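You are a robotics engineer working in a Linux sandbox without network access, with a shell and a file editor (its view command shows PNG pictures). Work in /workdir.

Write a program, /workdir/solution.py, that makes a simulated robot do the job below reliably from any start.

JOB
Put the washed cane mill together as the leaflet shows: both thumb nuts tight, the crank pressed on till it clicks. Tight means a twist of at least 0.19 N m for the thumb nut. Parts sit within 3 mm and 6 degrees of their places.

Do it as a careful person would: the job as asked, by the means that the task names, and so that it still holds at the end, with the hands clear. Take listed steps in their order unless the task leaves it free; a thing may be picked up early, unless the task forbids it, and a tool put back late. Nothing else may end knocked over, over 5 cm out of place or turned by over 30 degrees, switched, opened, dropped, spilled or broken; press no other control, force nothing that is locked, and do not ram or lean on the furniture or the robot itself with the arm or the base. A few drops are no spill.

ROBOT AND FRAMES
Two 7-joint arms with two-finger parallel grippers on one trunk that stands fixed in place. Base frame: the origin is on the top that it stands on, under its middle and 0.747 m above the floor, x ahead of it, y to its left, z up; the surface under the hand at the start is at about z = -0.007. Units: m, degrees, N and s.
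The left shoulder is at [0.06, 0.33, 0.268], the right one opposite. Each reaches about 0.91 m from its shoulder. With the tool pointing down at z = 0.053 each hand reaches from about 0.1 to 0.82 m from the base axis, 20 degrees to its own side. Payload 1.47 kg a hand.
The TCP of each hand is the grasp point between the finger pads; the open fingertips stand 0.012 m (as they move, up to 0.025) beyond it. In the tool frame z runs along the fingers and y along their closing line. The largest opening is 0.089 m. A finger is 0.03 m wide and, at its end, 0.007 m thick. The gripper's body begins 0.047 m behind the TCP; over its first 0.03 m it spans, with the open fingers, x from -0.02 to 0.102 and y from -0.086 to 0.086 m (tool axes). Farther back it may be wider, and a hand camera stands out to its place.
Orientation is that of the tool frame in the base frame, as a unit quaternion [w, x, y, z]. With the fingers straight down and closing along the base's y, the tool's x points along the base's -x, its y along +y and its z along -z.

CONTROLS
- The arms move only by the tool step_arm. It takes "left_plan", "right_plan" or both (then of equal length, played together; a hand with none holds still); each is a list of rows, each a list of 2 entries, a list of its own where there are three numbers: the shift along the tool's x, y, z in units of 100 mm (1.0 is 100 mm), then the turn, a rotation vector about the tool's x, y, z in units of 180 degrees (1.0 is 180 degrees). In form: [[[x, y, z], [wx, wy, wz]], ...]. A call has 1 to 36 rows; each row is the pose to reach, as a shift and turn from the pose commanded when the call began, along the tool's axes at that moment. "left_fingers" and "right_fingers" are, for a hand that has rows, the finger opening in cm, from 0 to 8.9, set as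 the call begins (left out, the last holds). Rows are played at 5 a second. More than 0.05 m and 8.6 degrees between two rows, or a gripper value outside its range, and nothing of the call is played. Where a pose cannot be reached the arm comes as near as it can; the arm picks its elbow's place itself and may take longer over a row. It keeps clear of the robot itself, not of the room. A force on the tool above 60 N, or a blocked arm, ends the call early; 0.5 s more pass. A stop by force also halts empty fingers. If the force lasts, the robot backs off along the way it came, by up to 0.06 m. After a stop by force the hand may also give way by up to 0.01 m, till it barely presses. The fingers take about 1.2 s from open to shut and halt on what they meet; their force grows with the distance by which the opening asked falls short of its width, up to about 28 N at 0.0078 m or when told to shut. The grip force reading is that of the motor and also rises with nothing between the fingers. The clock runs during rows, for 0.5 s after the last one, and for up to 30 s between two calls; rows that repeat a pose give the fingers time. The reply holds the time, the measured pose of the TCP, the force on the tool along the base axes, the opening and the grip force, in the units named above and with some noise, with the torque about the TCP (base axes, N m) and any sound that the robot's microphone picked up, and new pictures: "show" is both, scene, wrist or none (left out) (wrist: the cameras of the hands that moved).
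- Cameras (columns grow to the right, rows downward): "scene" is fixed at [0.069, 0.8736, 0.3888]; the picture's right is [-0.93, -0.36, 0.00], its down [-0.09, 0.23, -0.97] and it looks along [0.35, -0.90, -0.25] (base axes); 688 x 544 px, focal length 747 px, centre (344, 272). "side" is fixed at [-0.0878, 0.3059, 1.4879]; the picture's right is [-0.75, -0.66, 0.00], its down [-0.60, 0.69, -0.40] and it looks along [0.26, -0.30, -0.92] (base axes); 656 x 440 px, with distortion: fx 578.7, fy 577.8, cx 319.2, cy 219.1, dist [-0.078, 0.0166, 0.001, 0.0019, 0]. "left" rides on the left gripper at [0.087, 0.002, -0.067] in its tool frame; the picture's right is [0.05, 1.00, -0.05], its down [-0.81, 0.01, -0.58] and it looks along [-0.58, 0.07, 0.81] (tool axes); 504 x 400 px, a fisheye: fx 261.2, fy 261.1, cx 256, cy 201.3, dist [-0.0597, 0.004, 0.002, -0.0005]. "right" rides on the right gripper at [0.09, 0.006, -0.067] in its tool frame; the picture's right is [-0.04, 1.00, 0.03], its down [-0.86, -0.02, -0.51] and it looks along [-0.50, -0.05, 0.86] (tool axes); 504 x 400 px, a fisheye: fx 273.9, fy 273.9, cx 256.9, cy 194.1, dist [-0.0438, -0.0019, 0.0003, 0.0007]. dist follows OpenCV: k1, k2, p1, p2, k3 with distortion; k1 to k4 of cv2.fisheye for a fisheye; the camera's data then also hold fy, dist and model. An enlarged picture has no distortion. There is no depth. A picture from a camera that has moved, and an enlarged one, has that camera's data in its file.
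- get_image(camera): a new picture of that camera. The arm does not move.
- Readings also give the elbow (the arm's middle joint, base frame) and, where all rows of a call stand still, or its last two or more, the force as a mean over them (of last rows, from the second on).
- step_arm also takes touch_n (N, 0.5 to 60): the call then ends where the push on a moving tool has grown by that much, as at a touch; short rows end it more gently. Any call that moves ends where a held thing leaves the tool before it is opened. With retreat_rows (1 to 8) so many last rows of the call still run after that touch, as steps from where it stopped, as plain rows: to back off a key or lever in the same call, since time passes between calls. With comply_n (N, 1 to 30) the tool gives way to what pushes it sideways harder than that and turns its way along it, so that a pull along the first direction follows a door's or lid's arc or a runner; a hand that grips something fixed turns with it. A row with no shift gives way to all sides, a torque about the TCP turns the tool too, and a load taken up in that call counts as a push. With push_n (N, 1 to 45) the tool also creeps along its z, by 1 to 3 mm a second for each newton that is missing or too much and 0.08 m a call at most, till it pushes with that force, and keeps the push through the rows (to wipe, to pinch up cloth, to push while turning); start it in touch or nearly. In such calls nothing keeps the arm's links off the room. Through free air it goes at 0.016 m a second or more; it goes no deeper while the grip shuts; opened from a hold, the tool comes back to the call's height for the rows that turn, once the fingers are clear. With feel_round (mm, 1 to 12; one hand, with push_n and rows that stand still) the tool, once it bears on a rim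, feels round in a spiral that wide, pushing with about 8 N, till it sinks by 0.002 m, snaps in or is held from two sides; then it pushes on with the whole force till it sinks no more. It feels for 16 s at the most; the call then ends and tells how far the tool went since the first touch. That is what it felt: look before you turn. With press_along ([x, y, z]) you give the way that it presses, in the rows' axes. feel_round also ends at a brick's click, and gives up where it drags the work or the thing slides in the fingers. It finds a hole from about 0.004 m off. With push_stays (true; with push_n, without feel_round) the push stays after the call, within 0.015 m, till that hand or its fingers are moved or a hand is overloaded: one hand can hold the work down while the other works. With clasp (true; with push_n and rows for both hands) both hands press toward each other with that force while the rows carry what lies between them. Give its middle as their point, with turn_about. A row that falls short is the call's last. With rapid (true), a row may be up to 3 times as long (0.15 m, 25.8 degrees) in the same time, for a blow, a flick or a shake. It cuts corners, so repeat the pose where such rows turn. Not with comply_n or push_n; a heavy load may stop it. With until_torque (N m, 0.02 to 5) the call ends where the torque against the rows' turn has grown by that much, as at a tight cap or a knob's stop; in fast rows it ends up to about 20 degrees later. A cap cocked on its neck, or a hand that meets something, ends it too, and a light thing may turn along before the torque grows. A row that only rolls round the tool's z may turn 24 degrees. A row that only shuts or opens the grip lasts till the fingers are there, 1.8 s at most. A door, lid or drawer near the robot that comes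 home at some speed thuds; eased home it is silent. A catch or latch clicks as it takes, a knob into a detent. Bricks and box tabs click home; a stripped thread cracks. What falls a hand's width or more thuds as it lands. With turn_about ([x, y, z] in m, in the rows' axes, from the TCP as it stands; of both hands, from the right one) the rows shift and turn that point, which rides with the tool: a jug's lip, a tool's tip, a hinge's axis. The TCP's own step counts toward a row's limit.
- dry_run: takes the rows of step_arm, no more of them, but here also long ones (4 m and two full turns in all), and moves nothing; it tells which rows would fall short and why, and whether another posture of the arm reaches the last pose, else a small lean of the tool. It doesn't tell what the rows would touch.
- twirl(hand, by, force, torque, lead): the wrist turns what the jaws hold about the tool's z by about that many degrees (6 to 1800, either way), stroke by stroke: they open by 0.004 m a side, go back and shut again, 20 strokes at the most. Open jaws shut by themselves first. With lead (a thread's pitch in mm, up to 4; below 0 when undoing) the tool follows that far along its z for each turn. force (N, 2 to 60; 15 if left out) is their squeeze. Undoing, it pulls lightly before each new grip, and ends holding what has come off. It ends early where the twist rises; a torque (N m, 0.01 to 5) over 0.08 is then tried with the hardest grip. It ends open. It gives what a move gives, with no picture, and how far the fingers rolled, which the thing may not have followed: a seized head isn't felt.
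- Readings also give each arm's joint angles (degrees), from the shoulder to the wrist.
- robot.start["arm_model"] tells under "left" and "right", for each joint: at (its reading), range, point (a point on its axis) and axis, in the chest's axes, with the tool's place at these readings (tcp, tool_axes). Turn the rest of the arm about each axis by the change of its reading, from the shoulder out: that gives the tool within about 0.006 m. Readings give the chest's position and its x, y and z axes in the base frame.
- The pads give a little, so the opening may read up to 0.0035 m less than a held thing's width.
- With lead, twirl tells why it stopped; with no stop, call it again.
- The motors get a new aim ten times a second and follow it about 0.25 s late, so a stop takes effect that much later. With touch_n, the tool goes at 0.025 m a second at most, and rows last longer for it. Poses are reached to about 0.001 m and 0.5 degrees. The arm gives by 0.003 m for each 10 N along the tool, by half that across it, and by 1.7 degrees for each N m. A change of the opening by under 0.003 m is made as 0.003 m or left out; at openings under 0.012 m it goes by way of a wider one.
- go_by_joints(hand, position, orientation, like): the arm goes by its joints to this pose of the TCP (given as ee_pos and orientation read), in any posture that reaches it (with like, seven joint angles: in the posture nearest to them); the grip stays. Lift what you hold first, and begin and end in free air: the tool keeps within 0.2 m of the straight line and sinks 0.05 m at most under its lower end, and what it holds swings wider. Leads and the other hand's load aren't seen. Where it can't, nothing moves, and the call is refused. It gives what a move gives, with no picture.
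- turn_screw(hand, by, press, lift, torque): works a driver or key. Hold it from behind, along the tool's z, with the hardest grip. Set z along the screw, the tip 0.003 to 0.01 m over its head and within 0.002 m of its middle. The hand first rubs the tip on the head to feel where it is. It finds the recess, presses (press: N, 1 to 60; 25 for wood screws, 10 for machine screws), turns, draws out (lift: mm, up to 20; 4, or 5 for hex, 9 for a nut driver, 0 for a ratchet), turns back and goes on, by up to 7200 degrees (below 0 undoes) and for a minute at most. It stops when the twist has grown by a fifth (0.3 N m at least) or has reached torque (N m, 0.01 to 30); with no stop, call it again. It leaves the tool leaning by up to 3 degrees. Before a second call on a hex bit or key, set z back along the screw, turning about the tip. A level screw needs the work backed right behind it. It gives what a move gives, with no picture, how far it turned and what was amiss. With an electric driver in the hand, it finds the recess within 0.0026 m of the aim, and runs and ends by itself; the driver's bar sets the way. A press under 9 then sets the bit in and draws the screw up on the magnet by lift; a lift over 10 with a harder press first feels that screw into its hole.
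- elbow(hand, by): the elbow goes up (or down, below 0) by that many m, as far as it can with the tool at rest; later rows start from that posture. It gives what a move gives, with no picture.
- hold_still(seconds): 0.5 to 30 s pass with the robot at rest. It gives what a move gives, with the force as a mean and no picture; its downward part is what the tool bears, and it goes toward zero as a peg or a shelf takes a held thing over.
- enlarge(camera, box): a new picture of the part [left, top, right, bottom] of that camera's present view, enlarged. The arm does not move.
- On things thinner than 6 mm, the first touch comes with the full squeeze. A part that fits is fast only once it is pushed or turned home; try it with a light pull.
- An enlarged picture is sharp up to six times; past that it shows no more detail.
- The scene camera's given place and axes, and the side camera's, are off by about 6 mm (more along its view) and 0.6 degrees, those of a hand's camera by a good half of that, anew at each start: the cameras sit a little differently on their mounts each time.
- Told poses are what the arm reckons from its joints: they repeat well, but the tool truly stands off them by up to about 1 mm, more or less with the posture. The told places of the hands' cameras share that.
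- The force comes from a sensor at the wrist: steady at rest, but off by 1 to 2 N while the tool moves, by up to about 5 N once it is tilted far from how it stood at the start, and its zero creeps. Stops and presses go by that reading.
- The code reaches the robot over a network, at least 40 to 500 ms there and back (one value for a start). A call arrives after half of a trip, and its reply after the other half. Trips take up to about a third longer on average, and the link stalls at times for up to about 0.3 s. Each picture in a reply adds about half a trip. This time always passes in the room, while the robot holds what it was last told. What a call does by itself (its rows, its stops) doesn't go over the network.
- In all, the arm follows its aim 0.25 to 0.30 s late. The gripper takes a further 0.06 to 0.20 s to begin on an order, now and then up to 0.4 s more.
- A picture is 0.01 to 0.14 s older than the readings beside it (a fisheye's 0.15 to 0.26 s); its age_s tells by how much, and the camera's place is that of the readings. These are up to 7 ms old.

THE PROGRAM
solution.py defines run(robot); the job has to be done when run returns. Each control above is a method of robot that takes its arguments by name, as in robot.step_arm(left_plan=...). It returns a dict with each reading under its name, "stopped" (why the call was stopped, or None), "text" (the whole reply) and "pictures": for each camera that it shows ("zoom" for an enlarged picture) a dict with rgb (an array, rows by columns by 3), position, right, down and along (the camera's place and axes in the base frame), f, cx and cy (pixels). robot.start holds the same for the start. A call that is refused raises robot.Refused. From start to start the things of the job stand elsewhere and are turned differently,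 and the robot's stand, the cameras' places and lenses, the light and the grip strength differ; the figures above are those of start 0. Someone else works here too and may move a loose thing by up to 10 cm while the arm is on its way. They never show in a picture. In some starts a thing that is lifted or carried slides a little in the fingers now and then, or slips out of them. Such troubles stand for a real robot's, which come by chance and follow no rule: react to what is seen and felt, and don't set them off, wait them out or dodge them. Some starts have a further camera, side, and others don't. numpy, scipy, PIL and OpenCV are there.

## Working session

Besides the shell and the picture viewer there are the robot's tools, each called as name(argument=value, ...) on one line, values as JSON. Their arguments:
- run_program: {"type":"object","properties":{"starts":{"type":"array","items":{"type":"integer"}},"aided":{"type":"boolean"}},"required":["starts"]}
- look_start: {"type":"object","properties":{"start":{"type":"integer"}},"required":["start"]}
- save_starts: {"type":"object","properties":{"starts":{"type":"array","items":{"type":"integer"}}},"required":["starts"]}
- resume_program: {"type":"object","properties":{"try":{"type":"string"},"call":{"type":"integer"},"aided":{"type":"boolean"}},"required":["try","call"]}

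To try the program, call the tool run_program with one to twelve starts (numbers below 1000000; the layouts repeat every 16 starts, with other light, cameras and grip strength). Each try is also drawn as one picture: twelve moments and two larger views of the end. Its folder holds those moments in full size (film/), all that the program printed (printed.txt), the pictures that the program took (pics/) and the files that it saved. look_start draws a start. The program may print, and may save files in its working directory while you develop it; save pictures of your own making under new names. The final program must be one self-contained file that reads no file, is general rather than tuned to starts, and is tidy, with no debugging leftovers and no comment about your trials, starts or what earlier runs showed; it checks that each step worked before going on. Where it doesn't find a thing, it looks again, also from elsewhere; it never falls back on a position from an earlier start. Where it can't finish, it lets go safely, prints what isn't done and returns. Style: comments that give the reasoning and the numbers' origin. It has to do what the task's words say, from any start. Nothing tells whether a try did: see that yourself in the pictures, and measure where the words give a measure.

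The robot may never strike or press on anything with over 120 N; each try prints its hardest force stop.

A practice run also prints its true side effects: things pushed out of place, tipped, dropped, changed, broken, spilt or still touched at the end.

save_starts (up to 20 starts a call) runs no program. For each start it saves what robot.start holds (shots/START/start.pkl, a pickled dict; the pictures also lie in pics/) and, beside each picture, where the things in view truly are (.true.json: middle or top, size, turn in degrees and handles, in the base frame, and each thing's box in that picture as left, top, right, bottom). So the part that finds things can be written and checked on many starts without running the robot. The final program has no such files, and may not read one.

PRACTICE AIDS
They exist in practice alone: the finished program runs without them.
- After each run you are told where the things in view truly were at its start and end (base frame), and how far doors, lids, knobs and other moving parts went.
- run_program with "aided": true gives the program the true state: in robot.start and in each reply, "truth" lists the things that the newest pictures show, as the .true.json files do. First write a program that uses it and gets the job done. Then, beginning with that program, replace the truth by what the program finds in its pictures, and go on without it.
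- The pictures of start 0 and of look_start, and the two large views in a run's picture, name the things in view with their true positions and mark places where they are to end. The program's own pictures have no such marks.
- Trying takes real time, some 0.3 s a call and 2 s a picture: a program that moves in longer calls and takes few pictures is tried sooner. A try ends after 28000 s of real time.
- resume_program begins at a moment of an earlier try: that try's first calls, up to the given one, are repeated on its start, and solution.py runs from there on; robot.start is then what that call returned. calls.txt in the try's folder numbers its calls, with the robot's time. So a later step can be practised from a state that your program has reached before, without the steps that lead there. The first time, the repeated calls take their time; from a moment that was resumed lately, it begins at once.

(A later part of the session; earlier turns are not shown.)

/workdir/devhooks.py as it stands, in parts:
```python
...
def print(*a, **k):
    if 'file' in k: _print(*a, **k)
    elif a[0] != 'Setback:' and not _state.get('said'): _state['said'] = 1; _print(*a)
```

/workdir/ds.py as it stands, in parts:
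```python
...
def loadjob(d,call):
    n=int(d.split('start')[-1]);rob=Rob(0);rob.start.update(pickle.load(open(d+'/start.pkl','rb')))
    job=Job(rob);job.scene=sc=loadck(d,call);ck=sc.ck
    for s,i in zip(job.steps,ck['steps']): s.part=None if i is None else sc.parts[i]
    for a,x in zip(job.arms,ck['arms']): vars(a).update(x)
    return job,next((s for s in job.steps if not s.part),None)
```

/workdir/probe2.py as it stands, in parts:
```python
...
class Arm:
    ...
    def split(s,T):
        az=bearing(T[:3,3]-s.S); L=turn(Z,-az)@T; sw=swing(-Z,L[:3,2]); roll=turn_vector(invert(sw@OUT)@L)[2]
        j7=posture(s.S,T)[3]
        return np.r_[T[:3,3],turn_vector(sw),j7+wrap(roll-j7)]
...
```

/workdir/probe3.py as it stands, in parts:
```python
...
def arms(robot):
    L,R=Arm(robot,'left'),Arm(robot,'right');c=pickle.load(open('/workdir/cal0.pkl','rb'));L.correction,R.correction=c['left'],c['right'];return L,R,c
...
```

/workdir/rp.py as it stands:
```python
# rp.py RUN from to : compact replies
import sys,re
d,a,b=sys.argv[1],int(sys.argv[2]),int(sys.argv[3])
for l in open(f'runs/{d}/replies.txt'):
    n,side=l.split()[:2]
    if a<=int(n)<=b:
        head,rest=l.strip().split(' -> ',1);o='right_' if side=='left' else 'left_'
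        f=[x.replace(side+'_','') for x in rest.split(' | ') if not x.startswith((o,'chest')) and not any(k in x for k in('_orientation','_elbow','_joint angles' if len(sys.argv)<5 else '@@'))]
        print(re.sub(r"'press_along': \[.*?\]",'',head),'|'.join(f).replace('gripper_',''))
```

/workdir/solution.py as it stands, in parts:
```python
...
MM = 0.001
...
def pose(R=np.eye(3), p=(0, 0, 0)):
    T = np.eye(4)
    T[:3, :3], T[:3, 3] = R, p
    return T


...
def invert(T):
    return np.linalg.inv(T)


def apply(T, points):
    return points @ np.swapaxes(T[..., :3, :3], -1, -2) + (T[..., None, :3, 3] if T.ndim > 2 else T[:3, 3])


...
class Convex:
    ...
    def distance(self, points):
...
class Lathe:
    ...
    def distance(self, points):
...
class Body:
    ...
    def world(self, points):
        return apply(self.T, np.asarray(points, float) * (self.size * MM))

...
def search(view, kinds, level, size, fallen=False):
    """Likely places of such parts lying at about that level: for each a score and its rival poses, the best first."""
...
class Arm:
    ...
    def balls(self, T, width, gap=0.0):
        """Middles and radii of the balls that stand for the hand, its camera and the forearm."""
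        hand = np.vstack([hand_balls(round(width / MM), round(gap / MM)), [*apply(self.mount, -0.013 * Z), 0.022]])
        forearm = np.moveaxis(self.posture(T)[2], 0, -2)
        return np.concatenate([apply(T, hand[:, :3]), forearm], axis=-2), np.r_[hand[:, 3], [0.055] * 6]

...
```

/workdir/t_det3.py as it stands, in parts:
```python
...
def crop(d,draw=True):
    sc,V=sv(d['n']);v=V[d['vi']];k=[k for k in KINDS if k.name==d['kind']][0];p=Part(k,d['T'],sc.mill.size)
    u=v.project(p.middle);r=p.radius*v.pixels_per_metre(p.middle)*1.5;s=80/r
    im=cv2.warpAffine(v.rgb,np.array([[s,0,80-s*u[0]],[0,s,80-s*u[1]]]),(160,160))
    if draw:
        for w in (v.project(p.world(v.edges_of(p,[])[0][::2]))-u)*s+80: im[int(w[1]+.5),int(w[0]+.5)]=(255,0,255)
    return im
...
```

View /workdir/runs/032_start0/film.png

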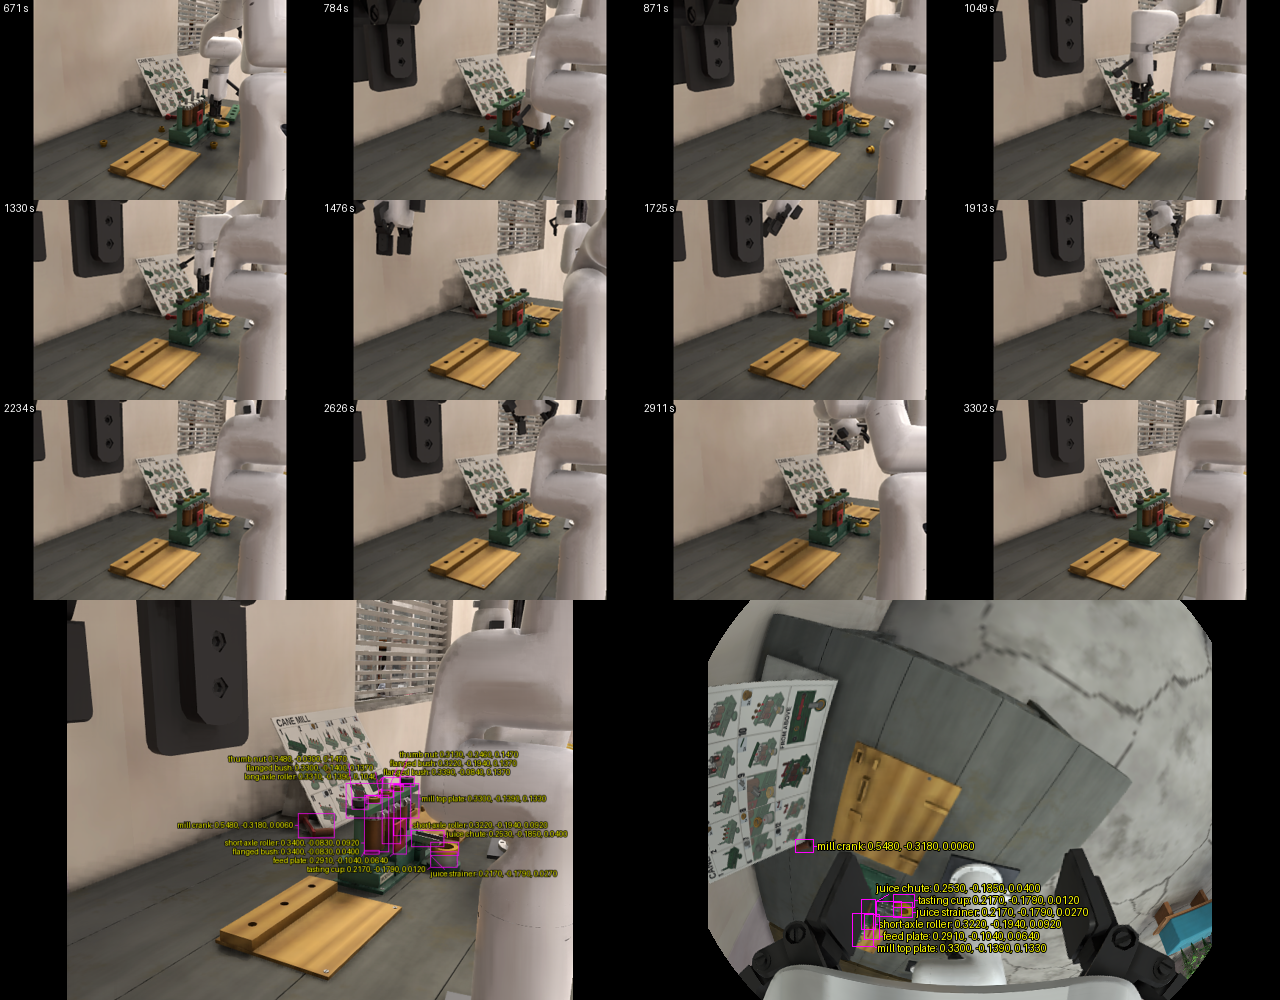

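```bash
cd /workdir; for s in 1 2 3 8 10; do echo "--- $s"; grep -v " home " runs/029_start$s/log.txt | grep -B3 -A3 -E "TROUBLE the (fingers|arm finds|bush|long|chute|thumb)|less room" | cut -c1-175 | head -34; done
```

```text
--- 1
[524s c383 cpu48] locate strainer 0.91 200 [-0.95  0.34 -0.04] tilt 14.76 z 1.2
[529s c385 cpu48] locate strainer 0.94 209 [ 0.05 -0.42 -0.6 ] tilt 14.66 z 0.63
[532s c387 cpu49] touch at pick [ 1.17 -0.22 11.53]
[532s c387 cpu49] TROUBLE the fingers met something on the way to the strainer
[536s c388 cpu49] == carry strainer on the cup | strainer [ 433.37 -299.79   11.29] right cost 5.71 w 52.0 lean 14.66 0.01 final
[541s c392 cpu49] review crank 0.85 was 0.9 [ 0.28  0.86 -1.02]
[541s c393 cpu49] locate strainer 0.94 210 [-0.07 -0.03  0.55] tilt 14.74 z 1.15
--
[720s c503 cpu58] REFUSED go_by_joints was refused: it found no way there; nothing moved right [0.24 0.3  0.24] [ 73.9   39.69   0.    59.29   0.    81.02 133.09]
[720s c503 cpu58] via 3 False
[722s c505 cpu58] REFUSED go_by_joints was refused: it found no way there; nothing moved right [0.24 0.3  0.24] [ 73.9   39.69   0.    59.29   0.    81.02 133.09]
[722s c505 cpu58] TROUBLE the arm finds no way there
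[722s c505 cpu60] == carry bush in the top plate (left) | bush [235.86 308.02   7.01] left cost 8.2 w 26.5 lean 15.0 15.01 final
[733s c510 cpu60] review bush 0.83 was 0.88 [-0.82 -0.6   0.13]
[733s c511 cpu60] review thumb nut 0.82 was 0.72 [ 0.36 -0.38 -0.35]
--- 2
[638s c453 cpu39] review thumb nut 0.69 was 0.73 [-0.24 -0.33 -0.32]
[638s c454 cpu39] locate bush 0.91 147 [0.92 0.25 0.38] tilt 0.47 z 0.48
[642s c456 cpu39] locate bush 0.0 163 [ 3.57  0.08 -0.16] tilt 0.32 z 0.35
[642s c456 cpu39] TROUBLE the bush isn't where it was seen
[654s c469 cpu39] found bush 0.86 [545.22 278.18   5.84] tilt 0.0
[654s c469 cpu40] == carry bush in the top plate (middle) | bush [545.22 278.18   5.84] left cost 5.86 w 26.5 lean 0.0 0.05 final
[662s c473 cpu40] review thumb nut 0.76 was 0.73 [-1.21 -0.4   0.02]
--
[999s c607 cpu45] == carry thumb nut tight on its stud (right) | thumb nut [380.44  47.88   4.88] left cost 11.92 w 28.2 lean 23.6 15.0 [ 0.22  0.68 -0.  ]
[1005s c611 cpu45] locate thumb nut 0.63 105 [0.12 0.85 0.  ] tilt 9.69 z -1.44
[1010s c613 cpu45] locate thumb nut 0.7 114 [-0.09  0.15  0.28] tilt 9.68 z -1.16
[1010s c613 cpu45] TROUBLE there is less room round the thumb nut than it seemed
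[1029s c622 cpu46] REFUSED go_by_joints was refused: it found no way there; nothing moved left [ 0.42 -0.04  0.28] [48.92 14.94 -0.   87.73 -7.02 87.03  3.55]
[1029s c622 cpu46] via 2 True
[1036s c626 cpu46] locate thumb nut 0.53 232 [ 0.24 -0.93  0.55] tilt 9.41 z -0.58
--- 3
[199s c130 cpu75] review short-axle roller 0.77 was 0.72 [-0.8  -0.2  -0.65]
[199s c131 cpu75] locate bush 0.98 156 [-0.68  0.27  0.36] tilt 0.3 z -0.31
[204s c133 cpu75] locate bush 0.0 163 [0. 0. 0.] tilt 0.0 z -0.27
[204s c133 cpu75] TROUBLE the bush isn't where it was seen
[218s c146 cpu75] found bush 0.85 [538.45 258.64   4.62] tilt 0.0
[218s c146 cpu78] == carry bush in the base (middle) | bush [358.44 563.91   3.92] left cost 5.82 w 26.5 lean 0.0 0.1 final
[229s c150 cpu78] review short-axle roller 0.83 was 0.76 [ 1.05 -0.54  0.71]
--
[366s c229 cpu84] hold 0.87 124 [-0.25  0.02  0.15] [ 0.1  -0.27  0.  ]
[371s c232 cpu84] hold 0.86 122 [ 0.05 -0.04  0.23] [ 0.01 -0.02  0.  ]
[371s c233 cpu84] review long-axle roller 0.06 was 0.72 [-1.89  1.04 -0.41]
[371s c233 cpu84] TROUBLE the long-axle roller isn't where it was seen
[376s c236 cpu84] hold 0.89 122 [ 0.2   0.12 -0.21] [-0.03 -0.02 -0.  ]
[381s c238 cpu85] hold 0.87 122 [-0.5   0.23  0.21] [0.03 0.   0.  ]
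[385s c240 cpu85] down [ 0.44  0.57 -0.38] [ 0.1  0.3 -0.2]
--
[438s c267 cpu87] hold 0.91 124 [-0.55  0.1   0.78] [ 0.03 -0.15  0.  ]
[443s c270 cpu87] hold 0.9 124 [ 0.05  0.28 -0.24] [ 0.03 -0.02  0.  ]
[443s c271 cpu87] review chute 0.15 was 0.65 [ 2.35 -1.49  0.07]
[443s c271 cpu87] TROUBLE the chute isn't where it was seen
[447s c274 cpu87] hold 0.91 124 [-0.05  0.09  0.17] [0.03 0.04 0.  ]
[447s c275 cpu87] review cup 0.91 was 0.7 [-0.75  0.44 -0.47]
[452s c277 cpu87] hold 0.87 124 [ 0.2  -0.32 -0.02] [ 0.   -0.03 -0.  ]
--
[509s c309 cpu97] hold 0.93 123 [-0.1  -0.15 -0.07] [ 0.09 -0.03  0.  ]
[509s c310 cpu97] review long-axle roller 0.83 was 0.74 [ 0.21 -0.11  0.07]
[509s c311 cpu97] review chute 0.33 was 0.69 [ 0.76  2.35 -0.04]
[509s c311 cpu97] TROUBLE the chute isn't where it was seen
[514s c314 cpu97] hold 0.94 123 [0.08 0.06 0.35] [ 0.05  0.03 -0.  ]
[514s c315 cpu97] review cup 0.94 was 0.7 [-0.29 -0.14 -0.06]
[519s c317 cpu97] hold 0.89 123 [ 0.01 -0.06 -0.39] [-0.02 -0.03 -0.  ]
--- 8
[310s c200 cpu48] hold 0.88 122 [ 0.1   0.05 -0.18] [0.03 0.1  0.  ]
[310s c201 cpu48] review crank 0.9 was 0.84 [-1.09  1.64 -1.35]
[310s c202 cpu48] review thumb nut 0.35 was 0.63 [-0.81  1.59  0.44]
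[310s c202 cpu48] TROUBLE the thumb nut isn't where it was seen
[317s c205 cpu48] hold 0.87 124 [-0.02  0.21 -0.21] [-0.07 -0.07 -0.  ]
[317s c206 cpu48] review short-axle roller 0.8 was 0.72 [-1.43 -0.24  1.01]
[322s c208 cpu48] hold 0.83 122 [ 0.22  0.33 -0.14] [-0.01 -0.01 -0.  ]
--- 10
[742s c510 cpu83] hold 0.92 122 [-0.53  0.06 -0.32] [ 0.13 -0.02  0.  ]
[746s c513 cpu83] hold 0.93 122 [ 0.02 -0.15 -0.01] [0.03 0.   0.  ]
[746s c514 cpu83] review thumb nut 0.39 was 0.91 [-0.43  0.91 -0.04]
[746s c514 cpu83] TROUBLE the thumb nut isn't where it was seen
[750s c517 cpu84] hold 0.91 122 [-0.18  0.18 -0.09] [0.03 0.03 0.  ]
[754s c519 cpu84] hold 0.92 122 [-0.44  0.37 -0.03] [-0.03 -0.04 -0.  ]
[758s c521 cpu84] down [ 0.16 -0.49  0.26] [-0.1  0.3  0.3]
```

```bash
cd /workdir && cat vv.py | head -20; python3 vv.py 029_start3 233 271 311; cp v/a.png v/a1.png; python3 vv.py 029_start10 514;  cp v/a.png v/a2.png; python3 vv.py 029_start8 202; cp v/a.png v/a3.png; python3 vv.py 029_start1 385; python3 -c "
from PIL import Image
ims=[Image.open('v/'+n+'.png') for n in ('a1','a2','a3','a')]
print([i.size for i in ims])
W=Image.new('RGB',(990,660))
W.paste(ims[0].crop((0,0,990,330)),(0,0))
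for k,i in enumerate(ims[1:]): W.paste(i.crop((0,0,330,330)),(330*k,330))
W.save('v/b.png')"; grep -v " home " runs/029_start3/log.txt | sed -n '/c240 /,/c262 /p' | cut -c1-170;  grep -v " home " runs/029_start1/log.txt | sed -n '/== carry strainer/,/closed/p' | cut -c1-170
```

```text
# vv.py RUN call call ... : tile the zooms of these calls (upright)
import sys,glob,os,pickle,cv2,numpy as np
d='runs/'+sys.argv[1]; R=[]
with open(d+'/views.pkl','rb') as h:
    while True:
        try: R.append(pickle.load(h))
        except EOFError: break
F=sorted(glob.glob(d+'/pics/*_zoom.png'),key=lambda f:int(os.path.basename(f).split('_')[0]))
ims=[]
for c in map(int,sys.argv[2:]):
    r=min(R,key=lambda r:abs(r['call']-c)); im=cv2.resize(cv2.imread(F[r['n']-1])[::-1,::-1],(330,330),interpolation=cv2.INTER_AREA)
    cv2.putText(im,str(r['call']),(5,20),0,.6,(255,0,255),2); ims.append(im)
n=len(ims) if len(ims)<=4 else (len(ims)+1)//2
while len(ims)%n: ims.append(0*ims[0])
cv2.imwrite('v/a.png',np.vstack([np.hstack(ims[i:i+n]) for i in range(0,len(ims),n)]))
[(990, 330), (330, 330), (330, 330), (330, 330)]
[385s c240 cpu85] down [ 0.44  0.57 -0.38] [ 0.1  0.3 -0.2]
[409s c255 cpu85] found long-axle roller 0.74 [208.68 120.89  25.22] tilt 93.89
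[409s c255 cpu87] == carry bush in the base (right) | bush [340.41 620.54   4.41] left cost 5.92 w 26.5 lean 0.17 0.1 final
[423s c260 cpu87] locate bush 0.97 156 [ 0.11 -1.33  0.25] tilt 0.38 z -0.18
[427s c262 cpu87] locate bush 0.96 164 [-0.01  0.24  0.31] tilt 0.14 z 0.17
[519s c378 cpu48] == carry strainer on the cup | strainer [ 434.27 -299.71   11.93] right cost 5.47 w 52.0 lean 3.66 0.01 final
[524s c382 cpu48] review crank 0.89 was 0.9 [0.05 0.19 0.19]
[524s c383 cpu48] locate strainer 0.91 200 [-0.95  0.34 -0.04] tilt 14.76 z 1.2
[529s c385 cpu48] locate strainer 0.94 209 [ 0.05 -0.42 -0.6 ] tilt 14.66 z 0.63
[532s c387 cpu49] touch at pick [ 1.17 -0.22 11.53]
[532s c387 cpu49] TROUBLE the fingers met something on the way to the strainer
[536s c388 cpu49] == carry strainer on the cup | strainer [ 433.37 -299.79   11.29] right cost 5.71 w 52.0 lean 14.66 0.01 final
[541s c392 cpu49] review crank 0.85 was 0.9 [ 0.28  0.86 -1.02]
[541s c393 cpu49] locate strainer 0.94 210 [-0.07 -0.03  0.55] tilt 14.74 z 1.15
[545s c395 cpu49] locate strainer 0.92 208 [ 0.54 -0.15 -0.42] tilt 14.71 z 0.74
[550s c398 cpu49] closed 51.7 for 51.69 [1.1 1.8 0.4]
```

View /workdir/v/b.png

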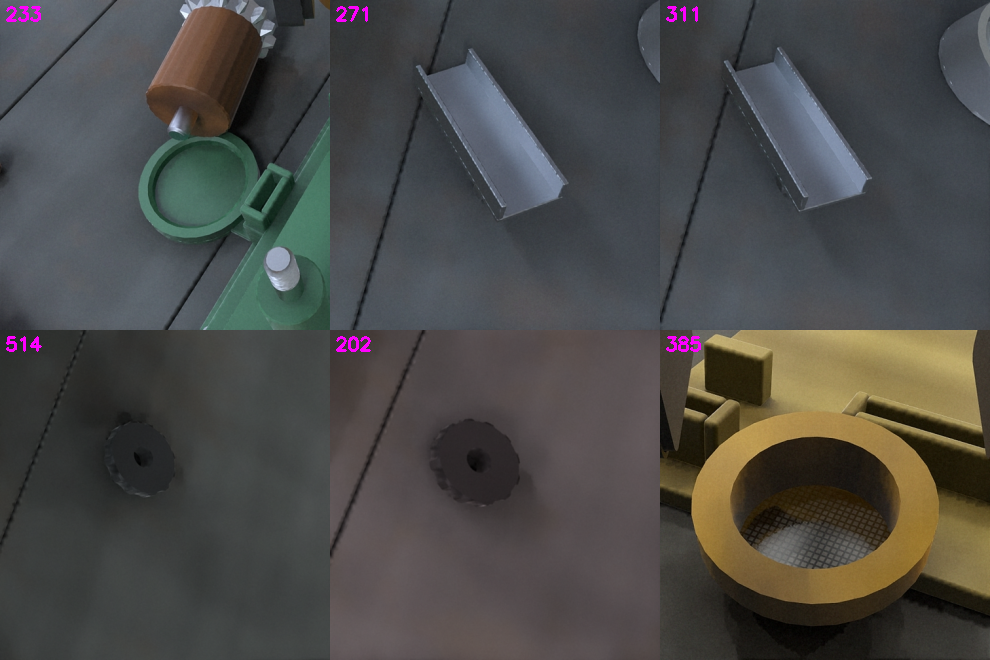

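```bash
cd /workdir && grep -E "long-axle|chute|== carry" runs/029_start3/log.txt | sed -n 1,40p | cut -c1-150; cat src/g_scene.py | sed -n 1,200p | cut -c1-200
```

```text
[160s c125 cpu71] found long-axle roller 0.72 [238.87  36.51  65.72] tilt 0.0
[160s c125 cpu71] found chute 0.65 [448.29  37.19   2.84] tilt 10.92
[160s c125 cpu74] == carry bush in the base (middle) | bush [525.23 327.49   4.16] left cost 5.8 w 26.5 lean 0.0 0.1 final
[218s c146 cpu78] == carry bush in the base (middle) | bush [358.44 563.91   3.92] left cost 5.82 w 26.5 lean 0.0 0.1 final
[248s c163 cpu79] review long-axle roller 0.79 was 0.72 [-0.22  0.17  0.44]
[269s c174 cpu81] == carry bush in the base (left) | bush [240.04 220.83   4.3 ] right cost 6.12 w 26.5 lean 0.0 0.1 final
[301s c193 cpu82] review chute 0.42 was 0.65 [-1.86  1.29 -0.16]
[339s c216 cpu84] == carry bush in the base (right) | bush [266.15 110.16   4.94] left cost 6.71 w 26.5 lean 0.49 0.1 final
[351s c221 cpu84] review long-axle roller 0.75 was 0.72 [ 1.46 -0.44 -0.31]
[371s c233 cpu84] review long-axle roller 0.06 was 0.72 [-1.89  1.04 -0.41]
[371s c233 cpu84] TROUBLE the long-axle roller isn't where it was seen
[409s c255 cpu85] found long-axle roller 0.74 [208.68 120.89  25.22] tilt 93.89
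[409s c255 cpu87] == carry bush in the base (right) | bush [340.41 620.54   4.41] left cost 5.92 w 26.5 lean 0.17 0.1 final
[443s c271 cpu87] review chute 0.15 was 0.65 [ 2.35 -1.49  0.07]
[443s c271 cpu87] TROUBLE the chute isn't where it was seen
[472s c293 cpu95] found chute 0.69 [452.89  47.8    7.3 ] tilt 17.36
[472s c293 cpu97] == carry bush in the base (right) | bush [460.93  -0.24   4.65] left cost 5.93 w 26.5 lean 0.23 0.1 final
[490s c298 cpu97] review chute 0.43 was 0.69 [1.58 1.08 0.37]
[509s c310 cpu97] review long-axle roller 0.83 was 0.74 [ 0.21 -0.11  0.07]
[509s c311 cpu97] review chute 0.33 was 0.69 [ 0.76  2.35 -0.04]
[509s c311 cpu97] TROUBLE the chute isn't where it was seen
[539s c333 cpu104] found chute 0.62 [451.51  49.62   7.53] tilt 17.44
[539s c333 cpu105] == carry bush in the base (right) | bush [460.43   0.21   4.57] left cost 5.93 w 26.5 lean 0.03 0.1 final
[554s c338 cpu105] review chute 0.47 was 0.62 [ 1.93  0.19 -0.25]
[573s c350 cpu106] review long-axle roller 0.85 was 0.74 [ 0.16 -0.15 -0.28]
[573s c351 cpu106] review chute 0.47 was 0.62 [-2.15 -0.4   0.19]
[633s c382 cpu109] locate long-axle roller 0.78 1225 [-0.16  0.01  0.67] tilt 94.03 z 0.24
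[633s c382 cpu114] == carry long-axle roller in its bush (middle) | long-axle roller [208.88 120.64  25.68] left cost 13.61 w 11.3 lean 12.37 169.92 [
[644s c386 cpu114] locate long-axle roller 0.8 380 [-0.11  0.26 -0.3 ] tilt 94.07 z -0.07
[648s c388 cpu114] locate long-axle roller 0.73 355 [-0.07  0.15  0.05] tilt 94.22 z -0.04
[679s c402 cpu115] == carry long-axle roller in its bush (middle) | long-axle roller [360.49 620.57  23.48] left cost 8.75 w 11.3 lean 55.01 30.04 fin
[684s c406 cpu115] locate long-axle roller 0.73 198 [ 0.91 -0.88  0.55] tilt 83.63 z -0.5
[688s c408 cpu115] locate long-axle roller 0.81 200 [-0.01  0.92 -0.03] tilt 84.46 z 0.2
[727s c426 cpu119] sits long-axle roller 0.78 396 [-1.26  0.2  -1.67] 0.45
[730s c427 cpu119] == carry short-axle roller in its bush (left) | short-axle roller [546.34 214.4   50.48] left cost 4.52 w 11.3 lean 0.08 0.1 final
[776s c454 cpu120] == carry short-axle roller in its bush (right) | short-axle roller [447.05 436.54  50.75] left cost 4.53 w 11.3 lean 0.07 0.1 final
[802s c469 cpu120] review chute 0.54 was 0.62 [1.21 1.37 0.28]
[838s c490 cpu122] == carry feed plate in the wide slot | feed plate [ 421.36 -269.26   36.19] right cost 5.8 w 47.1 lean 0.0 0.1 final
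[910s c537 cpu124] == carry cup in its seat | cup [531.96 111.24  10.8 ] left cost 4.77 w 49.3 lean 0.26 0.1 final
[921s c542 cpu124] review chute 0.63 was 0.62 [-0.46 -0.92 -0.55]
# ----------------------------------------------------------------------------
# What is known to stand on the table
# ----------------------------------------------------------------------------

DOUBT = 0.87        # a find counts for less if seen from one side only, or if it came to nothing before
FAINT, LIKELY, SURE = 0.4, 0.52, 0.72       # likenesses: real parts reach 0.6 to 0.95, chance matches seldom 0.5


class Scene:
    def __init__(self):
        self.mill, self.parts, self.furniture = None, [], [WALL]
        self.lost = []      # where parts were last seen that have not been looked for since
        self.doubts = []    # finds that came to nothing

    @property
    def level(self):
        return self.mill.T[2, 3] if self.mill else 0.0

    @property
    def ceiling(self):
        """The height that clears the studs (0.16 m) and whatever has been fitted so far by 25 mm."""
        return max([self.level + 0.165] + [part.world(part.shape.corners)[:, 2].max() for part in self.parts if part.fitted]) + 0.025

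    def fixtures(self):
        fixed = [Body(shape, np.eye(4)) for shape in STANDS]
        if mill := self.mill:
            fixed += [Body(shape, mill.T @ shift(np.multiply(middle, MM)), mill.size) for middle, shape in BOARDS]
            fixed += [mill, *(Body(shape, mill.T) for shape in self.furniture)]
        return fixed

    def find_leaflet(self, views):
        """The leaflet's stand may be in a hand's way. Its foot is the long line at which the table turns white."""
        x, y = np.meshgrid(np.arange(-60, TABLE_X[1] - 4, 2), np.arange(150, 290, 2))
        ground = apply(self.mill.T, np.stack([x, y, 0 * x], -1).reshape(-1, 3) * MM)
        whiteness = np.ma.masked_all((len(views), len(ground)))
        for row, view in zip(whiteness, views):
            seen = view.visible(ground, [self.mill])
            u, v = view.project(ground[seen]).round().astype(int).T
            row[seen] = view.rgb[v, u].min(1)
        whiteness = np.ma.median(whiteness, axis=0).reshape(x.shape)
        rim = (whiteness[3:] > whiteness[:-3] + 45).filled(False)
        xs, ys = x[0, rim.any(0)], y[rim.argmax(0) + 2, 0][rim.any(0)]
        on_line = max((np.abs(ys - at - slope * (xs - 330)) < 4 for at in y[:, 0] for slope in np.arange(-0.2, 0.2, 0.01)), key=np.sum)
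        log('leaflet', on_line.sum())  #D
        if on_line.sum() > 60:
            # Chance finds further along the line stand alone; the sheet's own lie close together.
            on_line &= np.sum(np.abs(xs - xs[on_line, None]) < 60, axis=0) > 18
            foot, ends = np.polyfit(xs[on_line], ys[on_line], 1), xs[on_line][[0, -1]] + (-8, 8)
            log(ends, np.polyval(foot, ends))  #D
            corners = [(end - foot[0] * back, np.polyval(foot, end) + back, up) for end in ends for back, up in LEAFLET_SECTION]
            self.stand = corners  #D
            self.furniture = [WALL, Shape([Convex(corners)], step=10)]

    def bodies(self, *without):
        return [body for body in self.fixtures() + self.parts if body not in without]

    def room(self, middles, radii, bodies, enough=0.01):
        """The narrowest gap between each set of balls and the table or the bodies, counted up to `enough`."""
        points, reach = middles.reshape(-1, 3), np.broadcast_to(radii, middles.shape[:-1]).ravel()
        gaps = np.minimum(points[:, 2] - self.level - reach, enough)
        low, high = (points.T - reach - enough), (points.T + reach + enough)
        for body in bodies:
            corners = body.world(body.shape.corners)
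            near = np.flatnonzero(low[2] < corners[:, 2].max())
            for i in (1, 0):
                near = near[(low[i, near] < corners[:, i].max()) & (high[i, near] > corners[:, i].min())]
            if len(near):
                gaps[near] = np.minimum(gaps[near], body.distance(points[near]) - reach[near])
        return gaps.reshape(middles.shape[:-1]).min(-1)

    def lay_down(self, part, eye):
        """One picture hardly tells how far off a small part is: slide it along the line of sight till it rests."""
        ray = (eye - part.middle) / (eye - part.middle)[2]
        hull = part.world(part.shape.skin)
        lifts = self.level - hull[:, 2].min() + np.arange(0, 0.055, 0.0015)
        sunk = -self.room(hull + lifts[:, None, None] * ray, 0.0, self.fixtures(), enough=0)
        # Brushing a wall is no reason to lift it onto the wall.
        best = np.argmin(sunk + lifts / 4)
        part.T = shift(lifts[best] * ray) @ part.T
        return sunk[best] < 0.005

    def short_of(self, kind):
        return kind.count - sum(part.kind is kind for part in self.parts)

    def loose(self):
        return [part for part in self.parts if not part.fitted]

    def forget(self, part):
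        self.parts.remove(part)
        self.lost.append(np.r_[part.middle[:2], self.level])
        self.doubts.append(part)

    def on_table(self, point, border=0):
        x, y, _ = self.mill.local(point)
        return TABLE_X[0] + border < x < TABLE_X[1] - border and TABLE_Y[0] + border < y < TABLE_Y[1] - border

    def showing(self, part, views, share=0.5):
        """Of the pictures that show so much of the part, the best one from each standpoint."""
        core, others = part.world(part.shape.core[:50]), self.bodies(part)
        ranked = sorted(((view.visible(core, others).mean(), i) for i, view in enumerate(views) if view.shows(part.middle)))
        return list({tuple(views[i].eye.round(2)): views[i] for seen, i in ranked if seen > share}.values())[-3:]

    def likeness(self, part, views, reach=0.004, give=(0.005, 0.005, 0.002), lean=(6, 6, 10), axes=np.eye(3), instead_of=None):
        """Fits the part to the pictures, and tells how well its edges and its colour are borne out."""
        others, tints = self.bodies(part, instead_of), []
        fit(part, views, others, reach, give, lean, axes)
        if part.kind.turns == TEETH:
            # Teeth that start far out of step don't pull into step by themselves.
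            trials = [Body(part.shape, part.T @ turn(Z, third * 120 / TEETH), part.size) for third in (-1, 1)]
            for trial in trials:
                fit(trial, views, others, 0.002, give, lean, axes)
            vars(part).update(vars(max(part, *trials, key=lambda body: body.evidence)))
        core = part.world(part.shape.core[:50])
        for view in views:
            u, v = view.project(core[view.visible(core, others)]).round().astype(int).T
            if len(u):
                tints.append(colour_mask(view.rgb[None, v, u], view.gains, part.kind.colours).mean())
        part.likeness = part.support * min(np.mean(tints or [0]) / 0.6, 1)
        return part.likeness

    def true_twin(self, part, views):
        """The part as it was just fitted, or its twin if that explains clearly more edges."""
        if twin := part.twin():
            self.likeness(twin, views, reach=0.002, instead_of=part)
            if twin.evidence > part.evidence + 0.02 * part.seen:
                return twin
        return part

    def examine(self, score, rivals, eye, views):
        """The rival pose that explains most edges. What matches well in one picture only may stand on something."""
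        rivals = [part for part in rivals[:4] if self.lay_down(part, eye)]
        raised = [Part(part.kind, shift(lift * unit(eye - part.middle)) @ part.T, part.size)
                  for part in rivals[:1] for lift in (0.006, 0.012, 0.019)]
        tried = []
        for parts in (rivals, raised):
            tried += [part for part in parts if self.likeness(part, self.showing(part, views)) > 0.6 * LIKELY]
            if score < 0.6 or any(part.likeness > SURE for part in tried):
                break
        if not tried:
            return None
        best = max(tried, key=lambda part: part.evidence)
        views = self.showing(best, views)
        best = self.true_twin(best, views)
        doubts = sum(part.kind is best.kind and norm(part.middle - best.middle) < 0.008 for part in self.doubts)
        best.likeness *= DOUBT ** (doubts + (len(views) < 2))
        return best

    def recognise(self, views, fallen=False):
        """Adds the missing parts that these pictures show."""
        wanted, found, tried = [kind for kind in KINDS if self.short_of(kind)], [], []
        places = [(score, rivals, view.eye) for view in views
                  for score, rivals in search(view, wanted, self.level + 0.003, self.mill.size, fallen) if score > 0.45]
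        for score, rivals, eye in sorted(places, key=lambda place: -place[0]):
            first, sure = rivals[0], [part for part in found if part.likeness > SURE]
            if (self.on_table(first.middle) and sum(part.kind is first.kind for part in sure) < self.short_of(first.kind)
                    and sum(kind is first.kind and norm(middle - first.middle) < 0.015 for kind, middle in tried) < 2
                    and self.lay_down(first, eye) and not any(map(first.overlaps, self.parts + sure))):
                tried.append((first.kind, first.middle))
                found += filter(None, [self.examine(score, rivals, eye, views)])
        self.found = found  #D
        for part in sorted(found, key=lambda part: -part.likeness):
            if part.likeness > LIKELY and self.short_of(part.kind) and not any(map(part.overlaps, self.parts)):
                part.square_up()
                self.parts.append(part)
                log('found', part.kind.name, part.likeness, part.middle / MM, 'tilt', angle(part.T[:3, 2], Z))  #D
```

```bash
cd /workdir && export OPENBLAS_NUM_THREADS=1; python3 rp.py 029_start3 216 231 | cut -c1-210; cat > t_clear.py <<'E'
import sys,re,ds,numpy as np
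from solution import *
from builtins import print
np.set_printoptions(precision=1,suppress=True,linewidth=150)
d,a,b,name=sys.argv[1],int(sys.argv[2]),int(sys.argv[3]),sys.argv[4]
job=ds.loadjob('runs/'+d,a)[0]
for l in open(f'runs/{d}/replies.txt'):
    n,side=l.split()[:2]
    if a<=int(n)<=b:
        arm=job.arms[side=='right']; g=lambda k:eval(re.search(side+'_'+k+r': ([^|]*)',l)[1])
        w,x,y,z=g('orientation'); T=pose(Rotation.from_quat([x,y,z,w]).as_matrix(),g('ee_pos'))
        m,r=arm.balls(T,g('gripper_width'))
        for p in job.scene.parts:
            if name in p.kind.name:
                gap=p.distance(m)-r; i=gap.argmin(); print(n,side,round(gap[i]/MM,1),'ball',apply(invert(T),m[i])/MM,round(r[i]/MM),'top in tool',apply(invert(T),p.world((0,0,p.shape.high[2])))/MM, 'gear',apply(invert(T),p.world((0,0,80)))/MM)
E
python3 t_clear.py 029_start3 216 231 long
```

```text
216 right step_arm {} t: 339.2|ee_pos: [0.3412, 0.1518, 0.2155]|ft_force: [-0.3, 0.6, -0.5]|torque: [-0.09, -0.04, -0.01]|width: 0.0329|force: 0.0|right joints allow a turn about the tool's z of: [220.0, -140.0
217 left hold_still {'seconds': 0.5} t: 342.7|ee_pos: [0.2038, 0.7243, 0.3778]|ft_force: [0.1, 0.1, -0.4]|mean force: [0.11, 0.09, -0.27]|torque: [-0.01, 0.03, 0.0]|width: 0.0324|force: 0.1
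218 right go_by_joints {} t: 346.1|ee_pos: [0.2028, -0.7245, 0.3775]|ft_force: [-0.5, 0.9, -0.6]|torque: [-0.12, -0.05, -0.01]|width: 0.0329|force: 0.1
219 left go_by_joints {} t: 349.5|ee_pos: [0.2663, 0.1099, 0.2228]|ft_force: [0.0, 0.2, -0.6]|torque: [-0.02, 0.0, 0.01]|width: 0.0324|force: 0.0
220 left hold_still {'seconds': 0.5} t: 350.9|ee_pos: [0.2664, 0.1099, 0.223]|ft_force: [-0.2, 0.3, -0.4]|mean force: [-0.11, 0.2, -0.45]|torque: [-0.04, -0.03, 0.01]|width: 0.0324|force: 0.1
223 left step_arm {} t: 356.3|ee_pos: [0.2658, 0.1097, 0.0542]|ft_force: [0.2, 0.4, -0.2]|torque: [-0.08, 0.03, 0.01]|width: 0.0324|force: 0.1|left joints allow a turn about the tool's z of: [60.0, -340.0]
225 left step_arm {} t: 358.1|ee_pos: [0.2658, 0.1106, 0.0462]|ft_force: [0.2, 0.2, -0.2]|torque: [-0.03, 0.04, 0.0]|width: 0.0324|force: 0.1|left joints allow a turn about the tool's z of: [60.0, -340.0]
226 left step_arm {'touch_n': 6} t: 360.0|ee_pos: [0.2658, 0.1101, 0.0327]|ft_force: [0.6, 1.2, 1.6]|torque: [-0.19, 0.1, 0.02]|width: 0.0324|force: 0.1|left joints allow a turn about the tool's z of: [60.0, -3
227 left step_arm {'left_fingers': 0.0} t: 361.6|ee_pos: [0.2659, 0.1101, 0.0328]|ft_force: [0.1, 0.4, -0.1]|mean force: [0.22, 0.57, 0.06]|torque: [-0.06, 0.04, 0.01]|width: 0.0255|force: 27.8|left joints allo
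228 left step_arm {} t: 365.9|ee_pos: [0.2654, 0.1105, 0.2225]|ft_force: [0.0, 0.1, -0.6]|torque: [-0.02, 0.01, 0.0]|width: 0.0255|force: 27.8|left joints allow a turn about the tool's z of: [130.0, -340.0]
230 left go_by_joints {} t: 369.5|ee_pos: [0.338, 0.044, 0.2227]|ft_force: [0.2, 0.1, -0.7]|torque: [-0.01, 0.04, 0.0]|width: 0.0255|force: 28.3
231 left hold_still {'seconds': 0.5} t: 370.9|ee_pos: [0.3379, 0.0442, 0.2227]|ft_force: [0.1, 0.1, -0.7]|mean force: [0.18, 0.12, -0.67]|torque: [-0.02, 0.02, 0.01]|width: 0.0255|force: 28.0
216 right 104.2 ball [-14.7 -19.5  23.3] 2 top in tool [ -90.3 -125.6   80.1] gear [ -90.5 -125.8  137. ]
217 left 473.6 ball [-422.2   -0.7 -187.9] 55 top in tool [-634.5  267.3  243.4] gear [-634.5  267.4  300.2]
218 right 510.2 ball [-422.2   -0.7 -187.7] 55 top in tool [-703.  -292.9  244.4] gear [-702.9 -292.9  301.2]
219 left 64.8 ball [ 14.7 -19.   23.4] 2 top in tool [ 46.4 -62.2  89. ] gear [ 46.2 -61.8 145.9]
220 left 65.0 ball [ 14.7 -19.   23.4] 2 top in tool [ 46.6 -62.4  89. ] gear [ 46.5 -62.1 145.9]
223 left 9.8 ball [ -0.  -42.  -36.4] 12 top in tool [ 46.1 -62.7 -80.4] gear [ 46.1 -62.8 -23.5]
225 left 6.6 ball [ -0.  -55.  -48.4] 14 top in tool [ 46.5 -63.3 -88.4] gear [ 46.4 -63.5 -31.6]
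226 left 1.1 ball [ 12. -38. -59.] 15 top in tool [  46.5  -63.6 -101.4] gear [ 46.3 -63.4 -44.5]
227 left 1.2 ball [ 12. -38. -59.] 15 top in tool [  46.6  -63.6 -101.3] gear [ 46.4 -63.3 -44.4]
228 left 65.4 ball [ 14.7 -15.5  23.7] 2 top in tool [ 45.6 -63.5  88.4] gear [ 45.4 -63.3 145.3]
230 left 79.6 ball [-14.7  15.5  23.7] 2 top in tool [-40.   91.2  88.4] gear [-40.5  90.8 145.3]
231 left 79.5 ball [-14.7  15.5  23.7] 2 top in tool [-39.7  91.2  88.4] gear [-40.1  90.9 145.3]
```

```bash
cd /workdir && export OPENBLAS_NUM_THREADS=1; awk '/== carry.*chute/{f=1} /== carry top/{f=0} f' runs/029_start3/log.txt | grep -v ' home ' | cut -c1-190 | head -30; grep -h "locate chute" runs/029*/log.txt runs/026*/log.txt | awk '{print $6}' | sort | tr '\n' ' '; echo; for k in bush long short feed cup strainer top thumb crank; do echo -n "$k: "; grep -h "locate $k" runs/029*/log.txt runs/026*/log.txt | sed 's/.*locate [a-z -]*//' | awk '$1>0.2{print $1}' | sort | head -8 | tr '\n' ' '; echo; done; sed -n '/^class Part/,/^def /p' src/e_search.py | cut -c1-170
```

```text
[1035s c603 cpu134] == carry chute in the small slot | chute [450.4   49.14   6.46] left cost 9.58 w 26.4 lean 2.86 5.0 [ 0.35  0.63 -0.  ]
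[1046s c607 cpu134] locate chute 0.85 201 [ 0.3  -0.02 -1.16] tilt 17.17 z 0.29
[1051s c609 cpu134] locate chute 0.8 209 [-0.19 -0.03 -0.15] tilt 17.21 z 0.07
[1056s c612 cpu134] closed 26.5 for 26.29 [0.1 0.2 0. ]
[1061s c614 cpu134] hold 0.81 117 [-0.59  0.04 -0.13] [ 0.73 -0.02 -0.41]
[1066s c617 cpu134] hold 0.78 119 [-0.63 -0.13  0.25] [ 0.14 -0.05 -0.07]
[1071s c619 cpu134] hold 0.77 118 [-0.24  0.07 -0.54] [-0.04  0.13  0.05]
[1075s c621 cpu134] down [0.48 0.48 0.16] [0.  0.4 0.2]
[1081s c623 cpu134] == carry chute in the small slot | chute [360.48 620.46   6.11] left cost 5.03 w 26.4 lean 20.06 0.1 final
[1088s c627 cpu134] locate chute 0.84 166 [-0.8  -1.12  0.47] tilt 18.03 z 0.85
[1093s c629 cpu134] locate chute 0.79 201 [ 0.15  0.13 -0.95] tilt 17.22 z 0.59
[1099s c632 cpu134] closed 26.5 for 26.29 [-0.2  0.1  0. ]
[1103s c634 cpu134] hold 0.75 91 [-0.46 -0.12  1.07] [ 0.54 -0.48 -0.12]
[1108s c637 cpu134] hold 0.67 92 [-1.08  0.28  0.28] [ 0.16  1.22 -0.35]
[1113s c640 cpu134] hold 0.64 96 [-0.17 -0.32 -0.23] [0.04 0.04 0.51]
[1113s c641 cpu134] host 0.57 141 [1.5  0.52 0.21]
[1116s c642 cpu134] try (0, 0)
[1118s c643 cpu134] in (0, 0) [-0.39 -0.65 14.26] [-0.51  0.13 -0.69]
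[1120s c644 cpu134] in (0, 0) [-0.39 -0.65 14.26] [-0.3   0.22 -0.69]
[1120s c645 cpu134] hold 0.7 95 [-0.4  -0.12  0.02] [ 0.1  -0.28  0.04]
[1122s c647 cpu134] hold 0.66 92 [0.14 0.46 0.01] [0.01 0.04 0.03]
[1122s c648 cpu135] host 0.6 139 [-0.38  0.71 -0.21]
[1124s c649 cpu135] try (1, 0)
[1128s c650 cpu135] in (0, 0) [ 0.51 -0.56  2.36] [-0.92 -0.26 -0.59]
[1128s c651 cpu135] hold 0.67 90 [-0.33 -0.23  0.01] [ 0.14 -0.25  0.01]
[1132s c654 cpu135] sits chute 0.93 196 [ 0.15 -0.26  0.03] 0.27
0.37 0.38 0.6 0.69 0.72 0.73 0.73 0.73 0.74 0.74 0.74 0.76 0.76 0.76 0.77 0.78 0.78 0.79 0.79 0.79 0.79 0.8 0.8 0.8 0.81 0.81 0.82 0.82 0.82 0.82 0.83 0.83 0.83 0.83 0.83 0.83 0.83 0.84 0.84 0.85 0.86 0.87 0.87 0.88 0.88 0.88 0.88 0.89 0.89 0.89 0.9 0.9 0.91 0.93 0.93 0.93 0.95 
bush: 0.26 0.76 0.78 0.78 0.78 0.78 0.79 0.79 
long: 0.67 0.67 0.69 0.73 0.73 0.73 0.73 0.73 
short: 0.7 0.72 0.73 0.73 0.74 0.74 0.74 0.74 
feed: 0.51 0.59 0.69 0.73 0.77 0.79 0.83 0.83 
cup: 0.8 0.85 0.87 0.87 0.88 0.88 0.89 0.89 
strainer: 0.91 0.92 0.92 0.92 0.92 0.92 0.93 0.93 
top: 0.7 0.83 0.89 0.9 0.9 0.92 0.92 0.92 
thumb: 0.5 0.5 0.52 0.53 0.57 0.57 0.57 0.58 
crank: 0.56 0.56 0.62 0.65 0.68 0.69 0.69 0.7 
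class Part(Body):
    def __init__(self, kind, T, size):
        super().__init__(kind.shape, T, size)
        self.kind, self.fitted, self.likeness = kind, False, 1.0

    @property
    def bottom(self):
        return self.world(self.shape.hull)[:, 2].min()

    def twin(self):
        """What is easily taken for this part: a roller with the other axle, or the part itself upside down."""
        if self.kind.turns == TEETH:
            return Part(LONG_ROLLER if self.kind is SHORT_ROLLER else SHORT_ROLLER, self.T, self.size)
        if not self.kind.turns or self.kind is FEED_PLATE:
            return Part(self.kind, turn(self.T[:3, 0], 180, self.middle) @ self.T, self.size)
        return None

    def square_up(self):
        """A part that stands upright to within what the cameras err by does so exactly."""
        if self.T[2, 2] > 0 and np.ptp(self.world(self.shape.skin * [1, 1, 0])[:, 2]) < 0.0026:
            self.T = swing(self.T[:3, 2], Z, self.middle) @ self.T

    def overlaps(self, other):
        apart = norm(self.middle - other.middle)
        return apart < 0.012 or apart < self.radius + other.radius and any(
            np.mean(a.distance(b.world(b.shape.core)) < 0) > 0.08 for a, b in ((self, other), (other, self)))

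    def turned_from(self, T):
        """Degrees between this pose and T, not counting turns that leave the part looking the same."""
        lean = angle(self.T[:3, 2], T[:3, 2])
        if not self.kind.turns or lean > 90:
            return lean
        spin = turn_vector(invert(T) @ swing(self.T[:3, 2], T[:3, 2]) @ self.T)[2]
        return np.hypot(lean, wrap(spin, 360 / self.kind.turns))


def colour_gains(views):
```

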